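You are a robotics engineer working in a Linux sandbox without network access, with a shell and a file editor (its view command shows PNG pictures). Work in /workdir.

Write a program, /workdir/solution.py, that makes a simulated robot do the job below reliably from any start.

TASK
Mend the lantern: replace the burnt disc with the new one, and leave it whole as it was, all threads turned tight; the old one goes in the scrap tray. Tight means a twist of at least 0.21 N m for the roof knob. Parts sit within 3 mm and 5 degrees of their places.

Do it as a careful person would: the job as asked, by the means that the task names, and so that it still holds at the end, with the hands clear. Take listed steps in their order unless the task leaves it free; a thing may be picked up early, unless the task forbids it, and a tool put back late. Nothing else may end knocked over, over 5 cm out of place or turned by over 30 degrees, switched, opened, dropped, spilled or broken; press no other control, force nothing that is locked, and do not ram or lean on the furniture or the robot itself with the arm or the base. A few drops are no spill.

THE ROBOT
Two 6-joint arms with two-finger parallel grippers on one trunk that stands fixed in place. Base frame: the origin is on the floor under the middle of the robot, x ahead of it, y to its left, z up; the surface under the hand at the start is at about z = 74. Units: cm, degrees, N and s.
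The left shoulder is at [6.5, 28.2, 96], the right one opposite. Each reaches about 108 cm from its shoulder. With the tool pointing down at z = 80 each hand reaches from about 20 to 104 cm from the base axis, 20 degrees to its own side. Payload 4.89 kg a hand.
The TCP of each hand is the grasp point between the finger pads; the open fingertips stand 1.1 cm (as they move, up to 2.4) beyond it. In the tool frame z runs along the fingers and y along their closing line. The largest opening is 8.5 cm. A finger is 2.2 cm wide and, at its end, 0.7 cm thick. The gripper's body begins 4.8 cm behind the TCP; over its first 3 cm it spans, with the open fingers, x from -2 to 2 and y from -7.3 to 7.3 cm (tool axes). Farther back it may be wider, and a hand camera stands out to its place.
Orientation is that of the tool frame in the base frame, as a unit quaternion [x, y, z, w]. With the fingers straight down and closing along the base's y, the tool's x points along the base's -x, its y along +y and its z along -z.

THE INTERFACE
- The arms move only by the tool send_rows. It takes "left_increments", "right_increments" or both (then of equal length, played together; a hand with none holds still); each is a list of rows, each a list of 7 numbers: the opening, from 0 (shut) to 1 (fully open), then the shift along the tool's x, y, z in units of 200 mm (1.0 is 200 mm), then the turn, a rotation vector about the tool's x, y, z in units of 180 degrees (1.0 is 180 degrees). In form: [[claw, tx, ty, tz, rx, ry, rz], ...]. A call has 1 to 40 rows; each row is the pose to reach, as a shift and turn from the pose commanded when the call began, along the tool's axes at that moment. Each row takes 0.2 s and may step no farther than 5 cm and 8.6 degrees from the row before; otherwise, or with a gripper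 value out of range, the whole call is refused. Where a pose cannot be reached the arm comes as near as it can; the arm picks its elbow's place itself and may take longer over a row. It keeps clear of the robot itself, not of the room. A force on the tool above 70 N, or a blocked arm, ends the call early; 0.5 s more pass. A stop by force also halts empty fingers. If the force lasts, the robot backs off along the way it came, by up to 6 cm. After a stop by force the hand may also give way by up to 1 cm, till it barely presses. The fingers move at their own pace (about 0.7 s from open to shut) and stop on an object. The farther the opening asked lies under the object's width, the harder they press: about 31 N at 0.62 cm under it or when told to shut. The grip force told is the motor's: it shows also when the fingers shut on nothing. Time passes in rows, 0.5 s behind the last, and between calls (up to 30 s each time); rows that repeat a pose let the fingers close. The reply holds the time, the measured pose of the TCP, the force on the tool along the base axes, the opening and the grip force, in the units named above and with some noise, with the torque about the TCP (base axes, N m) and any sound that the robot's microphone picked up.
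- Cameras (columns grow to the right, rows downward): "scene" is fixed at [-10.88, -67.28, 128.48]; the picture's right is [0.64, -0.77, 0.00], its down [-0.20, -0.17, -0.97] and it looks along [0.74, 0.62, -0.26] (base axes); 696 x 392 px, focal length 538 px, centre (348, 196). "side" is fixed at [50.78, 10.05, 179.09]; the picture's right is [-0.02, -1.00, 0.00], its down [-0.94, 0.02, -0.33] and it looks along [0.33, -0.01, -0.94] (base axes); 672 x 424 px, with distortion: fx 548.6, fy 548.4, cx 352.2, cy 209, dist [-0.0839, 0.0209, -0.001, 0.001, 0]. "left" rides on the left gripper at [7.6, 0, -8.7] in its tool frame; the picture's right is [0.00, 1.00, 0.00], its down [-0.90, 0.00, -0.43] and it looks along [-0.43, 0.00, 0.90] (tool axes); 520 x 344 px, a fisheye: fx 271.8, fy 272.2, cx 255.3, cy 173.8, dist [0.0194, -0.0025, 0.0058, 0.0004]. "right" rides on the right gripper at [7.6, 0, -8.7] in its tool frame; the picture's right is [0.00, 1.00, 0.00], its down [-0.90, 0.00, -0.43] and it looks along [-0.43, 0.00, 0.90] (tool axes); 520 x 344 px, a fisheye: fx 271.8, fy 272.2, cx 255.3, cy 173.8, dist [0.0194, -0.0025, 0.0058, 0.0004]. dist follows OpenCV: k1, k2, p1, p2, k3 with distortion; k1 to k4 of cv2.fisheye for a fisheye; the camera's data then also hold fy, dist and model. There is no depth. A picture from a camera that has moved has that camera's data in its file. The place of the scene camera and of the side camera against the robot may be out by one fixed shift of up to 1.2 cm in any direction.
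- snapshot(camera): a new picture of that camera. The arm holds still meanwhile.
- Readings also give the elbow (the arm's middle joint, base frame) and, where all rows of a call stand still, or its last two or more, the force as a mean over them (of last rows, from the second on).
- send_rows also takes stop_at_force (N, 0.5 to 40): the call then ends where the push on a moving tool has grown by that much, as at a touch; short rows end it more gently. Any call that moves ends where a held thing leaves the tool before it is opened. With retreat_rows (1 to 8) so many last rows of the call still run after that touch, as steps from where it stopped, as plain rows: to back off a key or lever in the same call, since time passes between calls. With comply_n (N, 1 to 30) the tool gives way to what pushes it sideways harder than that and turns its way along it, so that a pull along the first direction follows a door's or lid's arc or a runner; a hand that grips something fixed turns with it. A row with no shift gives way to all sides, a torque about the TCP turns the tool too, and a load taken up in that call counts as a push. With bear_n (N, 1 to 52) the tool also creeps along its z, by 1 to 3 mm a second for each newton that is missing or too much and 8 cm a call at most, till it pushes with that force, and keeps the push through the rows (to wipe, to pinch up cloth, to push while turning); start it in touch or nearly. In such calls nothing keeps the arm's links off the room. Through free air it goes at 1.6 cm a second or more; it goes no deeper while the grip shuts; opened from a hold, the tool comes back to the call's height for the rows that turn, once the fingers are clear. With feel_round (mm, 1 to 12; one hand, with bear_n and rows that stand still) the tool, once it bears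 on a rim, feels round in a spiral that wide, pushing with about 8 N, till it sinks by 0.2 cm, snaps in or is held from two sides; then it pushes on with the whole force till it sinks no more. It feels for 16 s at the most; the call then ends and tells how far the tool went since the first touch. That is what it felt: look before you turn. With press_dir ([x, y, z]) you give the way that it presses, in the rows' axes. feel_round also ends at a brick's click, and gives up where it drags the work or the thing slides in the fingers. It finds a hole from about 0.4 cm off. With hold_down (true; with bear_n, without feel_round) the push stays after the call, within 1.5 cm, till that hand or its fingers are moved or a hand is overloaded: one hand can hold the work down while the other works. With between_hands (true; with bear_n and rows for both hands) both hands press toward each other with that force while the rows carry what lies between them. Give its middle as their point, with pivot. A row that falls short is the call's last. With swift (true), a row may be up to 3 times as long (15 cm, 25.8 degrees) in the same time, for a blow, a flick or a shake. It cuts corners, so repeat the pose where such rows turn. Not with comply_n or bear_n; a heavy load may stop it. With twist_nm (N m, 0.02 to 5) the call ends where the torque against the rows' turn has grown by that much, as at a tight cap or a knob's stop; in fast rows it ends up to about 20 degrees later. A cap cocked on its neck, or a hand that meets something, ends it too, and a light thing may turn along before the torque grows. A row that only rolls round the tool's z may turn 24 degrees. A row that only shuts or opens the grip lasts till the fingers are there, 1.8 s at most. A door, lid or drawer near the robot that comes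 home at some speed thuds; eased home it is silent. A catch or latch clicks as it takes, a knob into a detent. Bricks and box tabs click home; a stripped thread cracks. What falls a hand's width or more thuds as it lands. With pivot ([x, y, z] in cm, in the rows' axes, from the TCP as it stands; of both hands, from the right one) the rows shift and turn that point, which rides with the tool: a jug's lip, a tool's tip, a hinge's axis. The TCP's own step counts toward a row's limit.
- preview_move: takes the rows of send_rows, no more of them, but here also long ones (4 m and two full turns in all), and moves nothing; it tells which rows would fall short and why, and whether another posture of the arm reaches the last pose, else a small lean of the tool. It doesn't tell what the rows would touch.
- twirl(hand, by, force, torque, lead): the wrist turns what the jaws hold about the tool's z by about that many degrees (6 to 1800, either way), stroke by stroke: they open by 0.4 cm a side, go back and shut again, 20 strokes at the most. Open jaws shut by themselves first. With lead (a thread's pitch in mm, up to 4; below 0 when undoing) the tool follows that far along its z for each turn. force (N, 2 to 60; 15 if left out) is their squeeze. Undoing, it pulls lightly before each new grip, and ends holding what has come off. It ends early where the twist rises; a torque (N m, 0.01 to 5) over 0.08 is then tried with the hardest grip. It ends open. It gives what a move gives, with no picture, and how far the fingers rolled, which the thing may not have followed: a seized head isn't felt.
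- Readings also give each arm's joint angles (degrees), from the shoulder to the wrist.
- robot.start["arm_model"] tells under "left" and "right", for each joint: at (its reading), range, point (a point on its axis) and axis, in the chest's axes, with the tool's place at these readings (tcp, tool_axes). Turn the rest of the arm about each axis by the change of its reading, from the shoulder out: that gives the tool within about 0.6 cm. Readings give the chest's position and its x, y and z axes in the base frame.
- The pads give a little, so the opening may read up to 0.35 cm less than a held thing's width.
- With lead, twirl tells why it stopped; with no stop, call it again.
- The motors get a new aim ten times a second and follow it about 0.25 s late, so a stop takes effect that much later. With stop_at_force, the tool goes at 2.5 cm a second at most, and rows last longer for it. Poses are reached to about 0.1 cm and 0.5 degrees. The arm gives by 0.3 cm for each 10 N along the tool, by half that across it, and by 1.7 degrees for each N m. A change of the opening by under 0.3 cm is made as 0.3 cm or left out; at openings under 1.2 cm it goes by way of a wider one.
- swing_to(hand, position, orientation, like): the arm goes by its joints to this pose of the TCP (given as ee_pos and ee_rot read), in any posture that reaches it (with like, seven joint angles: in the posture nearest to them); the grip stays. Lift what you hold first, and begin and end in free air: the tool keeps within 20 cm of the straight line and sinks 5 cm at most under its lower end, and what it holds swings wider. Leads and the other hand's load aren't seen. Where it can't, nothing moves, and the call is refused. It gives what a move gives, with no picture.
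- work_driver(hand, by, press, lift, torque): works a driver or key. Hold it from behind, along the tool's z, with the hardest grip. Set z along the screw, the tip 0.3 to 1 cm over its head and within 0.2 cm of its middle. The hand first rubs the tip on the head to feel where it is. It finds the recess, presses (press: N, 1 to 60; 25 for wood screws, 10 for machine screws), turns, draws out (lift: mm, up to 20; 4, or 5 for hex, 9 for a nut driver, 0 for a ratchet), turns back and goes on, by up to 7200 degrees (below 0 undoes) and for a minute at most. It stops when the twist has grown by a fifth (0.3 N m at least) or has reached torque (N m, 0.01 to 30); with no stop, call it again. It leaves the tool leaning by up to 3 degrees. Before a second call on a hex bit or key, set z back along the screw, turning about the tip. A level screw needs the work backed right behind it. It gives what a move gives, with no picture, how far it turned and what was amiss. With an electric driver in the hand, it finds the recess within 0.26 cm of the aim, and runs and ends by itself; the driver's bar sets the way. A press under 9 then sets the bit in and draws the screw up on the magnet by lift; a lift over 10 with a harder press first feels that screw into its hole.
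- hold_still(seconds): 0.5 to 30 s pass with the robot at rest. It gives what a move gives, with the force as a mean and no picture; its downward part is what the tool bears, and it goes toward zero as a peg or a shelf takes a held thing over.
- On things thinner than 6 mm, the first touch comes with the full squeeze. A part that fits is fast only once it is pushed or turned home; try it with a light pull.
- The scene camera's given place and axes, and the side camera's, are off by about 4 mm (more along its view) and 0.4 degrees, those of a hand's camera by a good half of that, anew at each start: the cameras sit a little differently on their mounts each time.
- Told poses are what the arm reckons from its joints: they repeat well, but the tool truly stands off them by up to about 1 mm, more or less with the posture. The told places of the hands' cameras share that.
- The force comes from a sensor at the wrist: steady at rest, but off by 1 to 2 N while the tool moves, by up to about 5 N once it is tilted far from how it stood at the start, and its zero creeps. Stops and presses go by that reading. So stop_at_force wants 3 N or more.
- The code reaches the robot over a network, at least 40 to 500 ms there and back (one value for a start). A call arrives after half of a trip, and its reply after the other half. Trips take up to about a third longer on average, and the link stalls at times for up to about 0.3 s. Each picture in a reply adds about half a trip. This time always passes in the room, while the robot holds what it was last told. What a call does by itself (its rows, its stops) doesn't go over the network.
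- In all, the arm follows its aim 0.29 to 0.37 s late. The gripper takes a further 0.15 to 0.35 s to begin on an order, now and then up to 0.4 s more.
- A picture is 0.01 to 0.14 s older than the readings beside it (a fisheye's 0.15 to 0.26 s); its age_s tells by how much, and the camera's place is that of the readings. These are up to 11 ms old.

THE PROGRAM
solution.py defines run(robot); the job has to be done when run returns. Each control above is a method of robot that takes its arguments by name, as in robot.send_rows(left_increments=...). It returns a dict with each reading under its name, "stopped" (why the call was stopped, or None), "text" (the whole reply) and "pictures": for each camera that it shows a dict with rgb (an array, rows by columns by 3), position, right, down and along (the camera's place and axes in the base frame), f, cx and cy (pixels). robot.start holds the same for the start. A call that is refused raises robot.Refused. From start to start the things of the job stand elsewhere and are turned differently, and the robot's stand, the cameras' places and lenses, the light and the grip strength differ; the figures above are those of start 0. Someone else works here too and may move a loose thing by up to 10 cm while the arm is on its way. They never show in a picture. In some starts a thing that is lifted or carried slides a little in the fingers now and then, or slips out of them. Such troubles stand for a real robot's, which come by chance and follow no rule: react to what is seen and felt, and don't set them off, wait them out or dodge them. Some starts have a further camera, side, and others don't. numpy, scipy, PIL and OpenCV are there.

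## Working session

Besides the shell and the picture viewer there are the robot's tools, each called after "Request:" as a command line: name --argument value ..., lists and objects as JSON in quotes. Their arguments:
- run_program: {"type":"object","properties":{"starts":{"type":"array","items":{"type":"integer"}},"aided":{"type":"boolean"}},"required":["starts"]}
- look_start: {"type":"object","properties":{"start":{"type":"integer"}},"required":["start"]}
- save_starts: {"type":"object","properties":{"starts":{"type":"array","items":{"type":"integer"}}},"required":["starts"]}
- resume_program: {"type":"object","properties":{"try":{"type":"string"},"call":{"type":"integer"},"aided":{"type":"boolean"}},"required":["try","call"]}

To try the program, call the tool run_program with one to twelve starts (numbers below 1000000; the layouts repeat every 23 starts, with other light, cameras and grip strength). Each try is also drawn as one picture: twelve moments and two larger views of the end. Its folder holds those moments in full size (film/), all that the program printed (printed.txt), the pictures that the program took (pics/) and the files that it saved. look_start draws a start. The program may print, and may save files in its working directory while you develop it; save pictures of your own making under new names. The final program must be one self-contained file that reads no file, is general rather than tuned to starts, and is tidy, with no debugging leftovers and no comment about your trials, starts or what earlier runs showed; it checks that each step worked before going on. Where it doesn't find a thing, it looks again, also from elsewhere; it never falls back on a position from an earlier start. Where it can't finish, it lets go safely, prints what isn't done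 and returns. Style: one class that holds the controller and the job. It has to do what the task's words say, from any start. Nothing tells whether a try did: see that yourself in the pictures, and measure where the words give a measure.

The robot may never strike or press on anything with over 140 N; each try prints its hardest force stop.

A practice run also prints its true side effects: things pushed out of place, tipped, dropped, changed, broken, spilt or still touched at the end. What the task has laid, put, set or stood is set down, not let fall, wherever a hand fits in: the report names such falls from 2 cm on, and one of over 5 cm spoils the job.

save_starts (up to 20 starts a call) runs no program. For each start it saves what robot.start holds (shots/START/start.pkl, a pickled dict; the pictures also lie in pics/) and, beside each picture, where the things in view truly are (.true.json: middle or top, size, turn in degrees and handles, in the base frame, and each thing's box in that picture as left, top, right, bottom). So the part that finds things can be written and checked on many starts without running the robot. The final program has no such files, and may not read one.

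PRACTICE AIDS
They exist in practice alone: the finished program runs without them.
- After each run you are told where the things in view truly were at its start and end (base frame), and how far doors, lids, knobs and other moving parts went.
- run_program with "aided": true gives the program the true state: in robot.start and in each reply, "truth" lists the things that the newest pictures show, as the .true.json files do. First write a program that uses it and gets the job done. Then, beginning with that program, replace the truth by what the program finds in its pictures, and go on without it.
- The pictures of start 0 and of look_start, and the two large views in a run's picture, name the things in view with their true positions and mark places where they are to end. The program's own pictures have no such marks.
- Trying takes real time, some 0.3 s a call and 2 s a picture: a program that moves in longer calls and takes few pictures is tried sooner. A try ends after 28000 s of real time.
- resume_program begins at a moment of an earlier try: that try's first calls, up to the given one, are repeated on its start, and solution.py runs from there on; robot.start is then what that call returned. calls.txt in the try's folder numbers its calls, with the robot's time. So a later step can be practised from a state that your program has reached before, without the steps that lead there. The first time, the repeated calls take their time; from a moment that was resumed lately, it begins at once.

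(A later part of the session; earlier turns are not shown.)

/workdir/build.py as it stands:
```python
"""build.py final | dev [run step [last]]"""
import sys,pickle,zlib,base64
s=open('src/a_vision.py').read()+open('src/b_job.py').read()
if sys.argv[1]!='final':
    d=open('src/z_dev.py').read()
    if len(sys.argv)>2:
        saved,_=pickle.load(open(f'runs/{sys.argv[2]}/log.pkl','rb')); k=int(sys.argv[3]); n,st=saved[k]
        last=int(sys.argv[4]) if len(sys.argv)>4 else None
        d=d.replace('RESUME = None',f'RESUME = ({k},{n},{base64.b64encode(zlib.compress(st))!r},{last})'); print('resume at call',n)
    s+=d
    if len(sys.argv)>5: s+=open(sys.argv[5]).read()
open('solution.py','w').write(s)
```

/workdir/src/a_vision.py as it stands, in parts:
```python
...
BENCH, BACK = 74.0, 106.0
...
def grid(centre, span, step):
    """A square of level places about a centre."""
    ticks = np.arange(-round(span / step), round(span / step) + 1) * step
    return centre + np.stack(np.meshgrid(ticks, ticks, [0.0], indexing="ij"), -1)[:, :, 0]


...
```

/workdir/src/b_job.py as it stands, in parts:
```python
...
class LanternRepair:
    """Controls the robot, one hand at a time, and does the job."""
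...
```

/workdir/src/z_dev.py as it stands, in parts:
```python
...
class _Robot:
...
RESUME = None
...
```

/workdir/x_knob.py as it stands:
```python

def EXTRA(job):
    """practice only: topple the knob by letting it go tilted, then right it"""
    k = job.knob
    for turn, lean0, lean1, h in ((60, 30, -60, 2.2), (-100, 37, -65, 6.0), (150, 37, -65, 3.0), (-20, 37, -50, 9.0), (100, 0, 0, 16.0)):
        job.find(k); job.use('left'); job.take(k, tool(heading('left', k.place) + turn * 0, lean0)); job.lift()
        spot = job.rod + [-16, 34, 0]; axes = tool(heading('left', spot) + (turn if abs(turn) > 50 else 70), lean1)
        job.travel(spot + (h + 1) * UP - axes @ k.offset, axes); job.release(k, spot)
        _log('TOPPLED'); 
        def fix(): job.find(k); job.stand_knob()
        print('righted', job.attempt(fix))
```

```bash
cd /workdir && sed -n 420,700p src/b_job.py; cat src/z_dev.py
```

```text
        self.send([self.aim[self.hand]] * 3, bear_n=8, feel_round=6, press_dir=[float(v) for v in -axes[2]])

    def release(self, part, place):
        """Lets go of a part that stands at this place, and draws the fingers off it."""
        part.place, part.facing, self.held = place, self.aim[self.hand][1][:, 1], None
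        self.grip(part.width + 1.7)
        there, axes = self.aim[self.hand]
        self.move((np.append(there[:2], max(there[2] + 4.5, (BENCH + CLEAR + TIP + 0.3) * part.mounted)), axes))

    def set_down(self, place, axes, height=4.0):
        """Stands the held part at a place, coming down from this height over it."""
        self.align(place + height * UP, axes)
        if abs(self.lower(place)) > 0.9:
            self.bare &= np.linalg.norm((self.cells - place)[..., :2], axis=2) > self.held.radius
            raise RuntimeError(f"the {self.held.name} did not come to stand where it should")
        self.release(self.held, np.append(self.foot()[:2], place[2]))

    def shift(self, part, near):
        """Moves a part that stands on the bench closer to a place, with either hand."""
        for hand in BASES:
            axes = self.stance(hand, part, part.place, (0, 10, 20, 30, 40))
            if axes is not None:
                self.use(hand)
                berth = self.berth(part, near, lean_of(axes[2]))
                self.take(part, axes)
                self.lift()
                return self.set_down(*berth)
        raise RuntimeError(f"no hand gets at the {part.name}")

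    def fetch(self, hand, part, lean):
        """Takes up a part from the bench, after shifting it to the middle if this hand cannot get at it."""
        if self.stance(hand, part, part.place, [lean]) is None:
            self.shift(part, MIDDLE)
        axes = self.stance(hand, part, part.place, [lean])
        need(axes is not None, f"the {hand} hand does not get at the {part.name}")
        self.use(hand)
        self.take(part, axes)
        self.lift()

    # The knob

    def see_knob(self):
        """How the knob lies on the bench, by close views from several sides."""
        self.use("left")
        point, views = self.knob.place + UP, []
        for turns in ((-110, -70, -35), (110, 70, 35), (0,)):
            ways = [tool(heading("left", point) + turn, lean) for turn, lean in product(turns, (15, 0, 30, 45))]
            ways = [axes for axes in ways if self.fits("left", point - 7.5 * axes[:, 2], axes, self.things(), MARGIN)]
            if ways:
                self.travel(point - 7.5 * ways[0][:, 2], ways[0])
                views.append(self.look())
        seen = fit_knob(views, self.knob.place) if views else None
        need(seen, "the knob could not be made out")
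        return seen

    def turn_over(self, middle, tilt, way):
        """Brings the toppled knob from its dome to its side, or from its side to its foot.

        The hand takes it leaning one way and lays it down leaning the other.
        """
        knob, offset, things = self.knob, np.array([0, 0, TIP - 0.55]), self.things(self.knob)
        grips = [tool(way + 180, lean) for lean in (30, 15, 0)]
        grips = [axes for axes in grips if self.fits("left", middle - axes @ offset, axes, things, 0.3)]
        need(grips, "the hand does not get at the toppled knob")
        spot = self.berth(knob, self.rod + [-18, 22, 0], 0)[0]
        laid = tool(heading("left", spot) + 90, max(lean_of(grips[0][2]) - tilt + 90 * (tilt > 90), -60))
        self.travel(middle - grips[0] @ offset + 4.5 * UP, grips[0])
        self.grip(knob.width + 1.9)
        self.seize(knob, middle, offset, grips[0])
        self.lift()
        self.travel(spot + 5.5 * UP - laid @ offset, laid)
        self.probe(spot - laid @ offset, 4)
        self.release(knob, spot)

    def stand_knob(self):
        """Makes sure that the knob stands upright on the bench."""
        for _ in range(4):
            middle, tilt, way = self.see_knob()
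            self.knob.place = np.append(middle[:2], BENCH)
            if tilt == 0:
                return
            self.turn_over(middle, tilt, way)
            self.find(self.knob)
        raise RuntimeError("the knob does not stand up")

    def pull_test(self):
        """Whether the gripped knob is held by its thread."""
        place, axes = self.aim[self.hand]
        holds = self.probe(place + 1.0 * UP, 5)
        if holds:
            self.send([(place, axes)] * 2)
        return holds

    def unscrew(self):
        """Undoes the knob stroke by stroke, and ends holding it."""
        self.take(self.knob, tool(heading("left", self.rod) - STROKE / 2))
        self.held = None
        for _ in range(16):
            self.claw["left"] = 0.0
            self.roll(STROKE, STROKE / 360 * PITCH)
            need(abs(self.width() - self.knob.width) < 0.35, "the fingers lost the knob")
            self.knob.place = self.knob.place + STROKE / 360 * PITCH * UP
            if not self.pull_test():
                self.held = self.knob
                self.lift()
                self.roll(-STROKE / 2)
                return
            self.claw["left"] = (self.knob.width + 1.5) / OPEN
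            self.roll(-STROKE)
        raise RuntimeError("the knob does not come off")

    def screw(self):
        """Starts the held knob on its thread and runs it down."""
        self.align(self.rod + CLEAR * UP, tool(heading("left", self.rod) + STROKE / 2))
        if self.lower(self.rod + (ROD_TOP - 0.2) * UP) > 0.15:
            self.feel()
        self.roll(-STROKE, bear_n=4, twist_nm=0.15)
        need(self.pull_test(), "the knob did not take its thread")
        self.knob.place, self.knob.mounted, self.held = self.rod + (ROD_TOP - 0.3) * UP, True, None
        for stroke in range(14):
            self.claw["left"] = (self.knob.width + 1.5) / OPEN
            self.roll(STROKE)
            self.claw["left"] = 0.0
            if self.roll(-STROKE, -STROKE / 360 * PITCH, twist_nm=0.12):
                return need(stroke >= 3, "the knob binds before it is down")
        raise RuntimeError("the knob does not draw down")

    def tighten(self):
        """Turns the knob till it bears the final twist."""
        for _ in range(3):
            self.reading = self.robot.twirl(hand="left", by=360, force=30, lead=10 * PITCH, torque=TIGHT)
            self.aim["left"], self.claw["left"] = self.pose(), self.width() / OPEN
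            if "torque asked" in (self.reading["stopped"] or ""):
                return
        raise RuntimeError("the knob did not get tight")

    # The job

    def prepare(self, part):
        """Looks for a part whose place is in doubt, and moves the globe off if it is in the hand's way."""
        if part.lean and np.linalg.norm(self.globe.place - self.rod) < 30:
            self.find(self.globe)
            self.shift(self.globe, self.rod + self.globe.berth)
        if part.lost or not part.mounted:
            self.find(part)

    def dismount(self, part):
        """Takes a part off the lantern."""
        self.use("left")
        if part is self.knob:
            self.unscrew()
        else:
            self.take(part, self.lantern_axes(part))
            self.lift()

    def remove(self, part):
        """Takes a part off the lantern and parks it."""
        self.prepare(part)
        if part.mounted:
            self.use("left")
            berth = self.berth(part, self.rod + part.berth, part.lean)
            self.dismount(part)
            self.set_down(*berth)

    def install(self, part):
        """Puts a part in its place on the lantern."""
        self.prepare(part)
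        if part.mounted:
            self.dismount(part)
        else:
            if part is self.knob:
                self.stand_knob()
            self.fetch("left", part, part.lean)
        seat = target = self.rod + part.seat * UP
        if part is self.knob:
            self.screw()
            self.tighten()
        else:
            self.align(self.rod + CLEAR * UP, self.lantern_axes(part))
            for _ in range(4):
                if self.lower(target, 5) < 0.35:
                    break
                self.feel()
                target = np.append(self.foot()[:2], seat[2])
            need(abs(self.foot()[2] - seat[2]) < 0.35, f"the {part.name} does not go down to its seat")
        part.mounted = True
        self.release(part, seat)
        self.check_seat(part)

    def check_seat(self, part):
        """Makes sure that a part still sits in its place once the fingers are off it."""
        seen = search(self.look(), part, part.place, 0.6, 0.35)
        part.lost = seen is None or np.linalg.norm(seen - part.place) > 0.5
        need(not part.lost, f"the {part.name} does not sit in its place")

    def in_tray(self, part):
        """Looks whether a part lies in the tray."""
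        self.locate_tray()
        self.find(part)
        return np.linalg.norm(part.place - self.tray.place) < 4

    def scrap(self, part):
        """Lays a part in the tray."""
        if self.in_tray(part):
            return
        floor = self.tray.place + TRAY_FLOOR * UP
        ways = [(hand, lean, self.stance(hand, part, floor, [lean])) for lean in (0, 8, 16, 24) for hand in BASES]
        ways = [way for way in ways if way[2] is not None]
        need(ways, "no hand gets into the tray")
        hand, lean, axes = ways[0]
        self.fetch(hand, part, lean)
        self.set_down(floor, axes, TRAY_TOP + MARGIN + 0.5)
        need(self.in_tray(part), f"the {part.name} is not in the tray")

    def let_go(self):
        """Stands what the hand holds on whatever is below it, and draws the open fingers back."""
        if self.held:
            part = self.held
            self.lower(np.append(self.foot()[:2], BENCH))
            part.place, part.lost, self.held = np.append(self.foot()[:2], BENCH), True, None
        if self.claw[self.hand] == 0:
            self.grip(self.width() + 1.7)
        place, axes = self.aim[self.hand]
        self.probe(place + 4 * UP, 15)

    def recover(self):
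        """Gets the working hand empty and clear after a step has been broken off."""
        if self.held:
            try:
                self.lift()
                return self.set_down(*self.berth(self.held, self.rod + self.held.berth, lean_of(self.held.up)))
            except RuntimeError as trouble:
                print(trouble)
        self.let_go()
        if not self.globe.mounted and not self.globe.lost:
            self.find(self.globe)

    def attempt(self, step, *parts):
        """Does a step, with fresh tries after any trouble; tells whether it got done."""
        for number in range(6):
            try:
                if number:
                    self.recover()
                step(*parts)
                return True
            except (RuntimeError, self.robot.Refused) as trouble:
                print(trouble)
        return False

    def steps(self):
        old = self.parts[:-1]
        return ([(self.survey,), (self.calibrate,)] + [(self.remove, part) for part in old]
                + [(self.install, part) for part in [self.new] + old[-2::-1]] + [(self.scrap, self.burnt)])

    def run(self):
        steps = self.steps()
        while steps and self.attempt(*steps[0]):
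            steps.pop(0)
        if steps:
            self.attempt(self.let_go)
            print("Not done:", ", ".join(" the ".join([step.__name__] + [part.name for part in parts])
                                         for step, *parts in steps))
        else:
            print("The lantern is mended, and the burnt disc lies in the scrap tray.")
        self.attempt(self.rest)


def run(robot):
    LanternRepair(robot).run()


# ---------------------------------------------------------------- development harness
import pickle as _pk, functools as _ft, time as _tm, traceback as _tb, base64 as _b64, zlib as _zl
np.set_printoptions(precision=2, suppress=True, linewidth=200)
_out, _print = open('dev.txt', 'w'), print
def _log(*a): _print(*a, file=_out, flush=True)
def print(*a): _log('>>', *a); _print(*a)
_NAMES = {'knob': 'roof knob', 'roof': 'lantern roof', 'globe': 'lantern globe'}
class _Robot:
    def __init__(s, robot, n0=0):
        s.r, s.start, s.Refused, s.n, s.truth, s.t, s.log = robot, robot.start, robot.Refused, n0, {}, 0, []
        s.see(robot.start)
    def see(s, rep):
        s.t = rep.get('time_s', s.t)
        for t in rep.get('truth', []) or []: s.truth[t['name']] = dict(t, n=s.n)
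    def __getattr__(s, name):
        def call(**kw):
            rep = getattr(s.r, name)(**kw); s.n += 1; s.see(rep)
            s.log.append((s.n, name, kw, {k: v for k, v in rep.items() if k != 'pictures'}))
            extra = [l for l in rep['text'].split('\n') if not l.startswith(('left', 'right', 'chest', 'time', 'stopped in', 'taken', 'truth'))]
            if name != 'snapshot' and (extra or (rep.get('stopped') and "row's line" not in rep['stopped'])): _log(f'      !{s.n} {name}', (rep.get('stopped') or '')[:170], extra)
            return rep
        return call
def _fmt(a):
    if isinstance(a, SimpleNamespace): return getattr(a, 'name', 'view')
    if isinstance(a, np.ndarray) and a.shape == (3, 3): return 'yaw%.0f/lean%.0f' % (np.degrees(np.arctan2(-a[0, 1], a[1, 1])), np.degrees(np.arccos(np.clip(-a[2, 2], -1, 1))))
    if isinstance(a, float): return '%.2f' % a
    if callable(a): return a.__name__
    return str(a)
_depth = [0]
def _true(job, part):
    t = job.robot.truth.get(_NAMES.get(part.name, part.name))
    return '' if not t or t['n'] < job.robot.n - 1 else f"TRUE {t['centre'][:2]} foot {t['foot_top_z'][0]} zc-h/2 {t['centre'][2]-part.height/2:.2f} yaw {t['yaw']} tilt {t['tilt']}"
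def _wrap(name, after=None, before=True):
    f = getattr(LanternRepair, name, None)
    if f is None: return
    @_ft.wraps(f)
    def g(job, *a, **k):
        head = '  ' * _depth[0] + f"{name}({', '.join(map(_fmt, a))})"
        if before: _log(f'{job.robot.n:4d} {job.robot.t:6.1f} {head} [{job.hand}]')
        _depth[0] += 1
        try: out = f(job, *a, **k)
        finally: _depth[0] -= 1
        if after: _log(f'{job.robot.n:4d} {job.robot.t:6.1f} {head} ->', after(job, out, *a))
        return out
    setattr(LanternRepair, name, g)
def _state(j, *a):
    r, h = j.reading, j.hand
    return f"{_fmt(a[0])[:20]} at {j.pose()[0]} F {r[h+'_force']} Tz {r[h+'_wrist_torque'][2]} w {j.width()}"
for _n in ('remove', 'install', 'scrap', 'take', 'shift', 'set_down', 'fetch', 'recover', 'let_go', 'unscrew', 'screw', 'turn_over'): _wrap(_n)
_wrap('survey', lambda j, o: f"rod {j.rod} new {j.new.place} tray {j.tray and j.tray.place} {_true(j, j.new)}")
_wrap('calibrate', lambda j, o: f"rod {j.rod} mount {j.mounting['left']} {_true(j, j.roof)}")
_wrap('find', lambda j, o, p: f"{p.place} mounted {p.mounted} {_true(j, p)}")
_wrap('locate_tray', lambda j, o: f"{j.tray.place} {j.robot.truth.get('scrap tray')}", False)
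_wrap('sense', lambda j, o, *a: f"foot {j.foot()} d_offset {j.held.offset - grasp_offset(j.held, j.aim[j.hand][1])} up {np.degrees(j.pose()[1] @ j.held.up)[:2]} {_true(j, j.held)}", False)
_wrap('check_seat', lambda j, o, p: _true(j, p), False)
_wrap('see_knob', lambda j, o: f"{o} {_true(j, j.knob)}", False)
_wrap('hover', lambda j, o, p, *a: f"{p.place} mount {j.mounting[j.hand] if j.hand == 'right' else ''} {_true(j, p)}", False)
for _n in ('probe', 'lower', 'feel', 'roll', 'tighten'): _wrap(_n, _state, False)
_wrap('grip', lambda j, o, w: _state(j, '') if w == 0 else '', False)
_search = search
def search(view, part, centre, span, *a, **k):
    t = _tm.process_time(); out = _search(view, part, centre, span, *a, **k)
    _log(' ' * 12 + '  ' * _depth[0] + f"search {part.name} near {centre} -> {out} {'' if out is None else match(view, part.edges, out)} ({_tm.process_time()-t:.1f}s)")
    return out
_attempt = LanternRepair.attempt
def _att(job, step, *parts):
    _saved.append((job.robot.n, _pk.dumps({k: v for k, v in vars(job).items() if k not in ('robot', 'cells', 'reading')})))
    return _attempt(job, step, *parts)
LanternRepair.attempt = _att
_saved = []
RESUME = None
EXTRA = None
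def run(robot):
    r = _Robot(robot, RESUME[1] if RESUME else 0); job = LanternRepair(r)
    try:
        if RESUME:
            vars(job).update(_pk.loads(_zl.decompress(_b64.b64decode(RESUME[2]))))
            if 'left_ee_pos' not in robot.start: job.reading = r.hold_still(seconds=0.5)
            for p, q in zip(job.parts, lantern_parts()): vars(p).update({k: v for k, v in vars(q).items() if k not in vars(p)})
            if EXTRA: EXTRA(job)
            steps = job.steps()[RESUME[0]:RESUME[3]]
            for step in steps: job.attempt(*step)
        else:
            job.run()
    except Exception:
        print(_tb.format_exc())
    finally:
        _pk.dump((_saved, r.log), open('log.pkl', 'wb'))
```

Request:
resume_program --try "013_start16" --call 211 --aided true

```text
start 16: the program crashed; ended at 569 s after 0 calls; force stops 0; side effects: none; picture: runs/014_start16/film.png
truly, at the start (base frame, cm): new disc middle [66.1, 7.9, 74.9], turned 129.0 degrees; large louvre middle [86.0, 20.0, 81.1], turned -90.0 degrees; medium louvre middle [86.0, 20.0, 83.7], turned -90.0 degrees; lantern globe middle [86.0, 20.0, 83.0], turned -90.0 degrees; lantern roof middle [86.0, 20.0, 89.1], turned -90.0 degrees; roof knob middle [86.0, 20.0, 91.5], turned -90.0 degrees; burnt disc middle [86.0, 20.0, 78.9], turned -90.0 degrees; scrap tray top [91.0, -18.5, 74.4], turned -90.0 degrees
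truly, at the end (base frame, cm): new disc middle [86.1, 20.0, 78.9], turned 129.0 degrees; large louvre middle [86.1, 20.0, 81.1], turned -44.0 degrees; medium louvre middle [86.1, 20.0, 83.7], turned -29.0 degrees; small louvre middle [85.9, 20.0, 86.3], turned -134.0 degrees; lantern globe middle [86.0, 20.0, 83.0], turned -87.0 degrees; lantern roof middle [86.0, 20.0, 89.1], turned -90.0 degrees; roof knob middle [78.0, 66.0, 75.1], turned 152.0 degrees; burnt disc middle [69.0, -16.0, 74.9], turned -90.0 degrees; scrap tray top [91.0, -18.5, 74.4], turned -90.0 degrees; lantern leaflet middle [115.3, 16.5, 87.3], turned -80.0 degrees; scrap tray middle [91.0, -18.5, 76.7], turned -90.0 degrees
Traceback (most recent call last):
  File "solution.py", line 1174, in run
    r = _Robot(robot, RESUME[1] if RESUME else 0); job = LanternRepair(r)
                                                         ~~~~~~~~~~~~~^^^
  File "solution.py", line 482, in __init__
    self.gains = {hand: white_balance(self.read_picture(hand, robot.start)) for hand in BASES}
                                      ~~~~~~~~~~~~~~~~~^^^^^^^^^^^^^^^^^^^
  File "solution.py", line 608, in read_picture
    view = remounted(make_view(reply["pictures"][hand], self.gains[hand]), self.mounting[hand])
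                               ~~~~~~~~~~~~~~~~~^^^^^^
KeyError: 'right'
```

```bash
cd /workdir && python3 - <<'E'
p='src/z_dev.py'; s=open(p).read()
s=s.replace("r = _Robot(robot, RESUME[1] if RESUME else 0); job = LanternRepair(r)\n","r = _Robot(robot, RESUME[1] if RESUME else 0); job = LanternRepair.__new__(LanternRepair) if RESUME else LanternRepair(r)\n")
s=s.replace("            if 'left_ee_pos' not in robot.start: job.reading = r.hold_still(seconds=0.5)\n","            job.robot, job.cells = r, grid(np.array([75.0, 20.0, BENCH]), 70, 1.0)\n            job.reading = r.hold_still(seconds=0.5)\n")
open(p,'w').write(s)
E
python3 build.py dev 013_start16 15 16 x_knob.py
```

```text
resume at call 211
```

Request:
resume_program --try "013_start16" --call 211 --aided true

```text
start 16: the program ran to its end; ended at 1345 s after 342 calls; force stops 0; side effects: ln knob on the floor; picture: runs/015_start16/film.png
truly, at the start (base frame, cm): new disc middle [66.1, 7.9, 74.9], turned 129.0 degrees; large louvre middle [86.0, 20.0, 81.1], turned -90.0 degrees; medium louvre middle [86.0, 20.0, 83.7], turned -90.0 degrees; lantern globe middle [86.0, 20.0, 83.0], turned -90.0 degrees; lantern roof middle [86.0, 20.0, 89.1], turned -90.0 degrees; roof knob middle [86.0, 20.0, 91.5], turned -90.0 degrees; burnt disc middle [86.0, 20.0, 78.9], turned -90.0 degrees; scrap tray top [91.0, -18.5, 74.4], turned -90.0 degrees
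truly, at the end (base frame, cm): new disc middle [86.1, 20.0, 78.9], turned 129.0 degrees; large louvre middle [86.1, 20.0, 81.1], turned -44.0 degrees; medium louvre middle [86.1, 20.0, 83.7], turned -29.0 degrees; small louvre middle [85.9, 20.0, 86.3], turned -134.0 degrees; lantern globe middle [86.0, 20.0, 83.0], turned -87.0 degrees; lantern roof middle [86.0, 20.0, 89.1], turned -90.0 degrees; burnt disc middle [69.0, -16.0, 74.9], turned -90.0 degrees; scrap tray top [91.0, -18.5, 74.4], turned -90.0 degrees; scrap tray middle [91.0, -18.5, 76.7], turned -90.0 degrees
righted True
righted True
righted True
the knob was not found
the knob was not found
the knob was not found
the knob was not found
the knob was not found
the knob was not found
righted False
Traceback (most recent call last):
  File "solution.py", line 1181, in run
    if EXTRA: EXTRA(job)
              ~~~~~^^^^^
  File "solution.py", line 1195, in EXTRA
    job.find(k); job.use('left'); job.take(k, tool(heading('left', k.place) + turn * 0, lean0)); job.lift()
    ~~~~~~~~^^^
  File "solution.py", line 1141, in g
    try: out = f(job, *a, **k)
               ~^^^^^^^^^^^^^^
  File "solution.py", line 693, in find
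    raise RuntimeError(f"the {part.name} was not found")
RuntimeError: the knob was not found
```

```bash
cd /workdir && ls runs | tail -5 && grep -v "search " runs/015_start16/dev.txt | cut -c1-230 | head -150
```

```text
013_start2
013_start3
013_start5
014_start16
015_start16
 212  570.5 find(knob) [left]
 214  576.6   grip(8.50) -> 
 215  576.6 find(knob) -> [78.06 65.89 74.  ] mounted False TRUE [78.0, 66.0] foot 74.0 zc-h/2 74.00 yaw 152.0 tilt 0
 215  576.6 take(knob, yaw28/lean30) [left]
 217  581.1     grip(5.00) -> 
 218  581.1   hover(knob, yaw28/lean30, 5.00) -> [78.1  66.03 74.  ] mount  TRUE [78.0, 66.0] foot 74.0 zc-h/2 74.00 yaw 152.0 tilt 0
 219  585.7   probe([77.39 65.65 76.81], 6) -> False at [77.36 65.62 76.79] F [0.5, -0.1, -0.4] Tz 0.05 w 5.04
 220  587.1   grip(0) ->  at [77.34 65.69 76.79] F [0.4, -0.2, 0.1] Tz 0.03 w 3.11
 221  591.0 probe([77.39 65.65 80.81], 15) -> False at [77.41 65.62 80.83] F [0.2, 0.1, -1.7] Tz 0.0 w 3.11
 223  596.5 grip(4.80) -> 
TOPPLED
 224  597.8 find(knob) [left]
 226  603.3   grip(8.50) -> 
 227  603.3 find(knob) -> [69.88 57.79 74.  ] mounted False TRUE [69.9, 57.7] foot 73.4 zc-h/2 74.10 yaw 122.0 tilt 153
 233  619.0 see_knob() -> (array([69.89, 57.84, 75.38]), 153, np.float64(293.84053882881216)) TRUE [69.9, 57.7] foot 73.4 zc-h/2 74.10 yaw 122.0 tilt 153
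 233  619.0 turn_over([69.89 57.84 75.38], 153, 293.84) [left]
 235  624.5   grip(5.00) -> 
 236  629.0   probe([70.26 57.01 76.96], 6) -> False at [70.25 57.02 77.  ] F [-0.1, -1.4, 1.9] Tz -0.03 w 5.04
 237  630.4   grip(0) ->  at [70.26 57.02 77.01] F [0.3, -1.6, 1.9] Tz -0.02 w 3.17
 238  634.3   probe([70.26 57.01 80.96], 15) -> False at [70.28 57.06 80.93] F [-0.3, -0.6, 0.4] Tz -0.03 w 3.17
 240  641.9   probe([67.79 42.97 75.53], 4) -> True at [67.82 42.99 77.13] F [1.7, 0.6, 0.3] Tz -0.1 w 3.17
 241  643.2   grip(4.80) -> 
 242  644.5 find(knob) [left]
 244  650.6   grip(8.50) -> 
 245  650.6 find(knob) -> [68.45 41.85 74.  ] mounted False TRUE [68.5, 41.8] foot 73.4 zc-h/2 74.40 yaw -169.0 tilt 90
 251  666.7 see_knob() -> (array([68.43, 42.05, 75.55]), 90, np.float64(-80.23438798123817)) TRUE [68.5, 41.8] foot 73.4 zc-h/2 74.40 yaw -169.0 tilt 90
 251  666.7 turn_over([68.43 42.05 75.55], 90, -80.23) [left]
 253  672.1   grip(5.00) -> 
 254  676.4   probe([68.58 41.15 77.13], 6) -> False at [68.6  41.16 77.16] F [-0.5, -1.6, 0.9] Tz -0.03 w 5.04
 255  678.5   grip(0) ->  at [68.61 41.16 77.17] F [-0.2, -1.8, 1.2] Tz -0.04 w 2.95
 256  682.3   probe([68.58 41.15 81.13], 15) -> False at [68.58 41.16 81.13] F [-0.3, -1.4, 0.1] Tz -0.03 w 2.95
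 258  690.6   probe([67.66 43.55 74.92], 4) -> True at [67.71 43.59 76.18] F [2.7, 1.9, -1.3] Tz -0.32 w 2.95
 259  692.0   grip(4.80) -> 
 260  693.3 find(knob) [left]
 262  699.8   grip(8.50) -> 
 263  699.8 find(knob) -> [68.23 42.   74.  ] mounted False TRUE [68.1, 42.0] foot 74.0 zc-h/2 74.00 yaw -101.0 tilt 0
 269  716.0 see_knob() -> (array([68.11, 42.04, 74.9 ]), 0, np.float64(63.423919994727626)) TRUE [68.1, 42.0] foot 74.0 zc-h/2 74.00 yaw -101.0 tilt 0
>> righted True
 269  716.0 find(knob) [left]
 271  719.0 find(knob) -> [68.09 41.96 74.  ] mounted False TRUE [68.1, 42.0] foot 74.0 zc-h/2 74.00 yaw -101.0 tilt 0
 271  719.0 take(knob, yaw12/lean37) [left]
 273  723.8     grip(5.00) -> 
 274  723.8   hover(knob, yaw12/lean37, 5.00) -> [68.19 42.   74.  ] mount  TRUE [68.1, 42.0] foot 74.0 zc-h/2 74.00 yaw -101.0 tilt 0
 275  728.2   probe([67.21 41.79 76.76], 6) -> False at [67.21 41.78 76.76] F [0.5, 0.3, -0.4] Tz -0.02 w 5.04
 276  730.4   grip(0) ->  at [67.2  41.77 76.77] F [0.6, -0.2, -0.2] Tz 0.0 w 2.95
 277  734.3 probe([67.21 41.79 80.76], 15) -> False at [67.26 41.77 80.74] F [0.6, 0.1, -2.0] Tz 0.0 w 2.95
 279  740.4 grip(4.80) -> 
TOPPLED
 280  741.7 find(knob) [left]
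 282  747.8   grip(8.50) -> 
 283  747.8 find(knob) -> [81.61 41.78 74.  ] mounted False TRUE [81.6, 41.9] foot 73.4 zc-h/2 74.10 yaw -177.0 tilt 153
 289  763.8 see_knob() -> (array([81.55, 41.8 , 75.38]), 153, np.float64(76.64342728649304)) TRUE [81.6, 41.9] foot 73.4 zc-h/2 74.10 yaw -177.0 tilt 153
 289  763.8 turn_over([81.55 41.8  75.38], 153, 76.64) [left]
 291  769.8   grip(5.00) -> 
 292  774.0   probe([81.76 42.69 76.96], 6) -> False at [81.81 42.73 76.97] F [2.1, 0.4, 1.1] Tz -0.11 w 5.0
 293  776.1   grip(0) ->  at [81.81 42.73 76.97] F [1.8, 0.3, 0.7] Tz -0.08 w 2.95
 294  780.0   probe([81.76 42.69 80.96], 15) -> False at [81.78 42.64 80.93] F [1.2, 0.1, -0.8] Tz -0.07 w 2.95
 296  791.0   probe([67.79 42.97 75.53], 4) -> True at [67.79 42.9  77.08] F [1.8, 0.8, 0.5] Tz -0.12 w 2.95
 297  792.3   grip(4.80) -> 
 298  793.5 find(knob) [left]
 300  799.7   grip(8.50) -> 
 301  799.7 find(knob) -> [68.  41.7 74. ] mounted False TRUE [68.0, 41.8] foot 73.4 zc-h/2 74.40 yaw 12.0 tilt 90
 307  815.9 see_knob() -> (array([68.  , 41.95, 75.55]), 90, np.float64(280.2672811933078)) TRUE [68.0, 41.8] foot 73.4 zc-h/2 74.40 yaw 12.0 tilt 90
 307  815.9 turn_over([68.   41.95 75.55], 90, 280.27) [left]
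 309  821.3   grip(5.00) -> 
 310  825.5   probe([68.16 41.05 77.13], 6) -> False at [68.19 41.08 77.16] F [0.2, -1.3, 1.6] Tz 0.03 w 5.04
 311  827.4   grip(0) ->  at [68.19 41.08 77.16] F [0.2, -1.4, 1.3] Tz 0.03 w 2.95
 312  831.2   probe([68.16 41.05 81.13], 15) -> False at [68.15 41.06 81.13] F [-0.2, -1.0, 0.6] Tz -0.02 w 2.95
 314  839.4   probe([67.66 43.55 74.92], 4) -> True at [67.64 43.53 76.14] F [2.6, 1.4, -1.0] Tz -0.29 w 2.95
 315  840.7   grip(4.80) -> 
 316  841.9 find(knob) [left]
 318  848.4   grip(8.50) -> 
 319  848.4 find(knob) -> [68.07 41.85 74.  ] mounted False TRUE [68.1, 41.9] foot 74.0 zc-h/2 74.00 yaw -7.0 tilt 0
 325  864.6 see_knob() -> (array([68.07, 41.91, 74.9 ]), 0, np.float64(67.28413009873357)) TRUE [68.1, 41.9] foot 74.0 zc-h/2 74.00 yaw -7.0 tilt 0
>> righted True
 325  864.6 find(knob) [left]
 327  867.6 find(knob) -> [68.07 41.84 74.  ] mounted False TRUE [68.1, 41.9] foot 74.0 zc-h/2 74.00 yaw -7.0 tilt 0
 327  867.6 take(knob, yaw12/lean37) [left]
 329  872.5     grip(5.00) -> 
 330  872.5   hover(knob, yaw12/lean37, 5.00) -> [68.09 41.9  74.  ] mount  TRUE [68.1, 41.9] foot 74.0 zc-h/2 74.00 yaw -7.0 tilt 0
 331  877.1   probe([67.12 41.69 76.76], 6) -> False at [67.09 41.61 76.76] F [1.1, 0.1, 0.0] Tz 0.01 w 5.04
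 332  878.5   grip(0) ->  at [67.08 41.6  76.75] F [1.0, -0.5, -0.2] Tz 0.04 w 2.95
 333  882.4 probe([67.12 41.69 80.76], 15) -> False at [67.12 41.63 80.7 ] F [0.6, 0.3, -1.9] Tz -0.02 w 2.95
 335  890.1 grip(4.80) -> 
TOPPLED
 336  891.4 find(knob) [left]
 338  898.9   grip(8.50) -> 
 339  898.9 find(knob) -> [67.85 53.59 74.  ] mounted False TRUE [67.7, 53.8] foot 73.2 zc-h/2 74.10 yaw 21.0 tilt 153
 345  914.9 see_knob() -> (array([67.8 , 53.75, 75.38]), 153, np.float64(162.65481431514263)) TRUE [67.7, 53.8] foot 73.2 zc-h/2 74.10 yaw 21.0 tilt 153
 345  914.9 turn_over([67.8  53.75 75.38], 153, 162.65) [left]
 347  919.1   grip(5.00) -> 
 348  923.5   probe([66.92 54.02 76.96], 6) -> False at [66.86 54.06 76.9 ] F [0.8, 0.3, -0.4] Tz -0.02 w 5.0
 349  924.9   grip(0) ->  at [66.85 54.07 76.94] F [0.9, 0.0, 0.0] Tz -0.02 w 2.95
 350  928.7   probe([66.92 54.02 80.96], 15) -> False at [66.9  54.04 80.91] F [1.6, 0.4, -1.7] Tz -0.06 w 2.95
 352  937.8   probe([67.79 42.97 75.53], 4) -> True at [67.77 42.97 77.14] F [1.7, 0.5, -0.3] Tz -0.11 w 2.95
 353  939.0   grip(4.80) -> 
 354  940.3 find(knob) [left]
 356  946.6   grip(8.50) -> 
 359  949.0 find(knob) -> [67.97 41.95 74.  ] mounted False TRUE [68.0, 41.9] foot 73.4 zc-h/2 74.40 yaw -168.0 tilt 90
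 365  965.7 see_knob() -> (array([68.  , 42.1 , 75.55]), 90, np.float64(281.15091261553965)) TRUE [68.0, 41.9] foot 73.4 zc-h/2 74.40 yaw -168.0 tilt 90
 365  965.7 turn_over([68.   42.1  75.55], 90, 281.15) [left]
 367  971.3   grip(5.00) -> 
 368  975.5   probe([68.18 41.21 77.13], 6) -> False at [68.15 41.21 77.14] F [0.1, -1.3, 1.1] Tz 0.0 w 5.0
 369  977.6   grip(0) ->  at [68.15 41.21 77.15] F [-0.1, -1.6, 1.1] Tz 0.0 w 2.95
 370  981.5   probe([68.18 41.21 81.13], 15) -> False at [68.17 41.24 81.16] F [-0.3, -1.1, -0.3] Tz -0.04 w 2.95
 372  989.6   probe([67.66 43.55 74.92], 4) -> True at [67.68 43.56 76.15] F [2.0, 1.6, 0.3] Tz -0.28 w 2.95
 373  990.9   grip(4.80) -> 
 374  992.1 find(knob) [left]
 376  998.7   grip(8.50) -> 
 377  998.7 find(knob) -> [68.07 41.92 74.  ] mounted False TRUE [68.0, 42.0] foot 74.0 zc-h/2 74.00 yaw -101.0 tilt 0
 383 1014.8 see_knob() -> (array([68.03, 42.  , 74.9 ]), 0, np.float64(3.3398584261996325)) TRUE [68.0, 42.0] foot 74.0 zc-h/2 74.00 yaw -101.0 tilt 0
>> righted True
 383 1014.8 find(knob) [left]
 385 1017.8 find(knob) -> [68.03 41.93 74.  ] mounted False TRUE [68.0, 42.0] foot 74.0 zc-h/2 74.00 yaw -101.0 tilt 0
 385 1017.8 take(knob, yaw12/lean37) [left]
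 387 1022.6     grip(5.00) -> 
 388 1022.6   hover(knob, yaw12/lean37, 5.00) -> [68.06 42.02 74.  ] mount  TRUE [68.0, 42.0] foot 74.0 zc-h/2 74.00 yaw -101.0 tilt 0
 389 1027.2   probe([67.08 41.8  76.76], 6) -> False at [67.03 41.74 76.8 ] F [0.5, 0.9, -1.2] Tz -0.05 w 5.04
 390 1028.7   grip(0) ->  at [67.03 41.75 76.77] F [0.7, 0.2, -0.4] Tz 0.01 w 2.95
 391 1032.5 probe([67.08 41.8  80.76], 15) -> False at [67.09 41.75 80.75] F [0.9, 0.4, -2.0] Tz -0.03 w 2.95
 393 1038.2 grip(4.80) -> 
      !394 send_rows  ['heard: thud, thud']
TOPPLED
 394 1039.5 find(knob) [left]
 396 1044.7   grip(8.50) -> 
>> the knob was not found
 416 1079.5 recover() [right]
 416 1079.5   let_go() [right]
 417 1083.5     probe([ 79.98 -44.96 113.97], 15) -> False at [ 79.97 -44.89 113.91] F [0.8, 1.1, -0.4] Tz 0.01 w 8.51
 417 1083.5 find(knob) [right]
>> the knob was not found
 439 1124.6 recover() [right]
 439 1124.6   let_go() [right]
 440 1128.6     probe([ 80.01 -45.   113.99], 15) -> False at [ 79.96 -45.08 113.98] F [-0.3, 0.3, -0.3] Tz 0.0 w 8.51
 440 1128.6 find(knob) [right]
>> the knob was not found
 462 1169.5 recover() [right]
 462 1169.5   let_go() [right]
 463 1173.5     probe([ 80.   -45.02 113.98], 15) -> False at [ 79.96 -45.01 113.95] F [0.2, 0.6, -0.9] Tz -0.01 w 8.51
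 463 1173.5 find(knob) [right]
>> the knob was not found
 485 1214.3 recover() [right]
 485 1214.3   let_go() [right]
 486 1218.3     probe([ 79.97 -44.99 114.  ], 15) -> False at [ 79.93 -44.95 114.04] F [0.2, 1.0, -0.6] Tz 0.0 w 8.51
 486 1218.3 find(knob) [right]
>> the knob was not found
 508 1259.1 recover() [right]
 508 1259.1   let_go() [right]
 509 1263.1     probe([ 80.02 -44.98 114.02], 15) -> False at [ 80.   -44.95 113.98] F [0.9, 0.5, -0.6] Tz 0.0 w 8.51
 509 1263.1 find(knob) [right]
```

```bash
cd /workdir && python3 build.py dev && python3 -c "import ast;ast.parse(open('solution.py').read())" && python3 t3.py 2>&1 | tail -8
```

```text
12 20.0 [-13. -18.] [-8 46][-26  12][-25  42][-1 35][-12  22][ 4 22][-27  -8]  ('right', 0, True) 0.2s
13 25.0 [  3. -19.] [-8 46][-26  12][-25  42][-2 35][-13  23][ 3 22][-20 -18]  ('right', 0, True) 0.2s
14 20.0 [-13. -12.] [-8 46][-26  12][-25  42][-1 35][-12  22][ 4 22][-26 -24]  ('right', 0, True) 0.2s
15 20.0 [  3. -19.] [-8 46][-26  12][-25  42][-1 35][-13  23][ 4 22][-20 -18]  ('right', 0, True) 0.2s
16 20.0 [-20. -12.] [-8 46][-26  12][-25  42][-2 34][-12  22][ 5 22][-17 -38]  ('right', 0, True) 0.2s
17 10.0 [-16. -19.] [-8 46][-26  12][-25  42][ 0 35][-13  23][ 5 22][-27 -33]  ('right', 0, True) 0.2s
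18 20.0 [ -9. -20.] [-8 46][-26  12][-25  42][-1 35][-13  23][ 4 22][-25 -13]  ('right', 0, True) 0.2s
19 20.0 [  1. -20.] [-8 46][-26  12][-25  42][-1 35][-12  22][ 4 22][-20 -18]  ('right', 0, True) 0.2s
```

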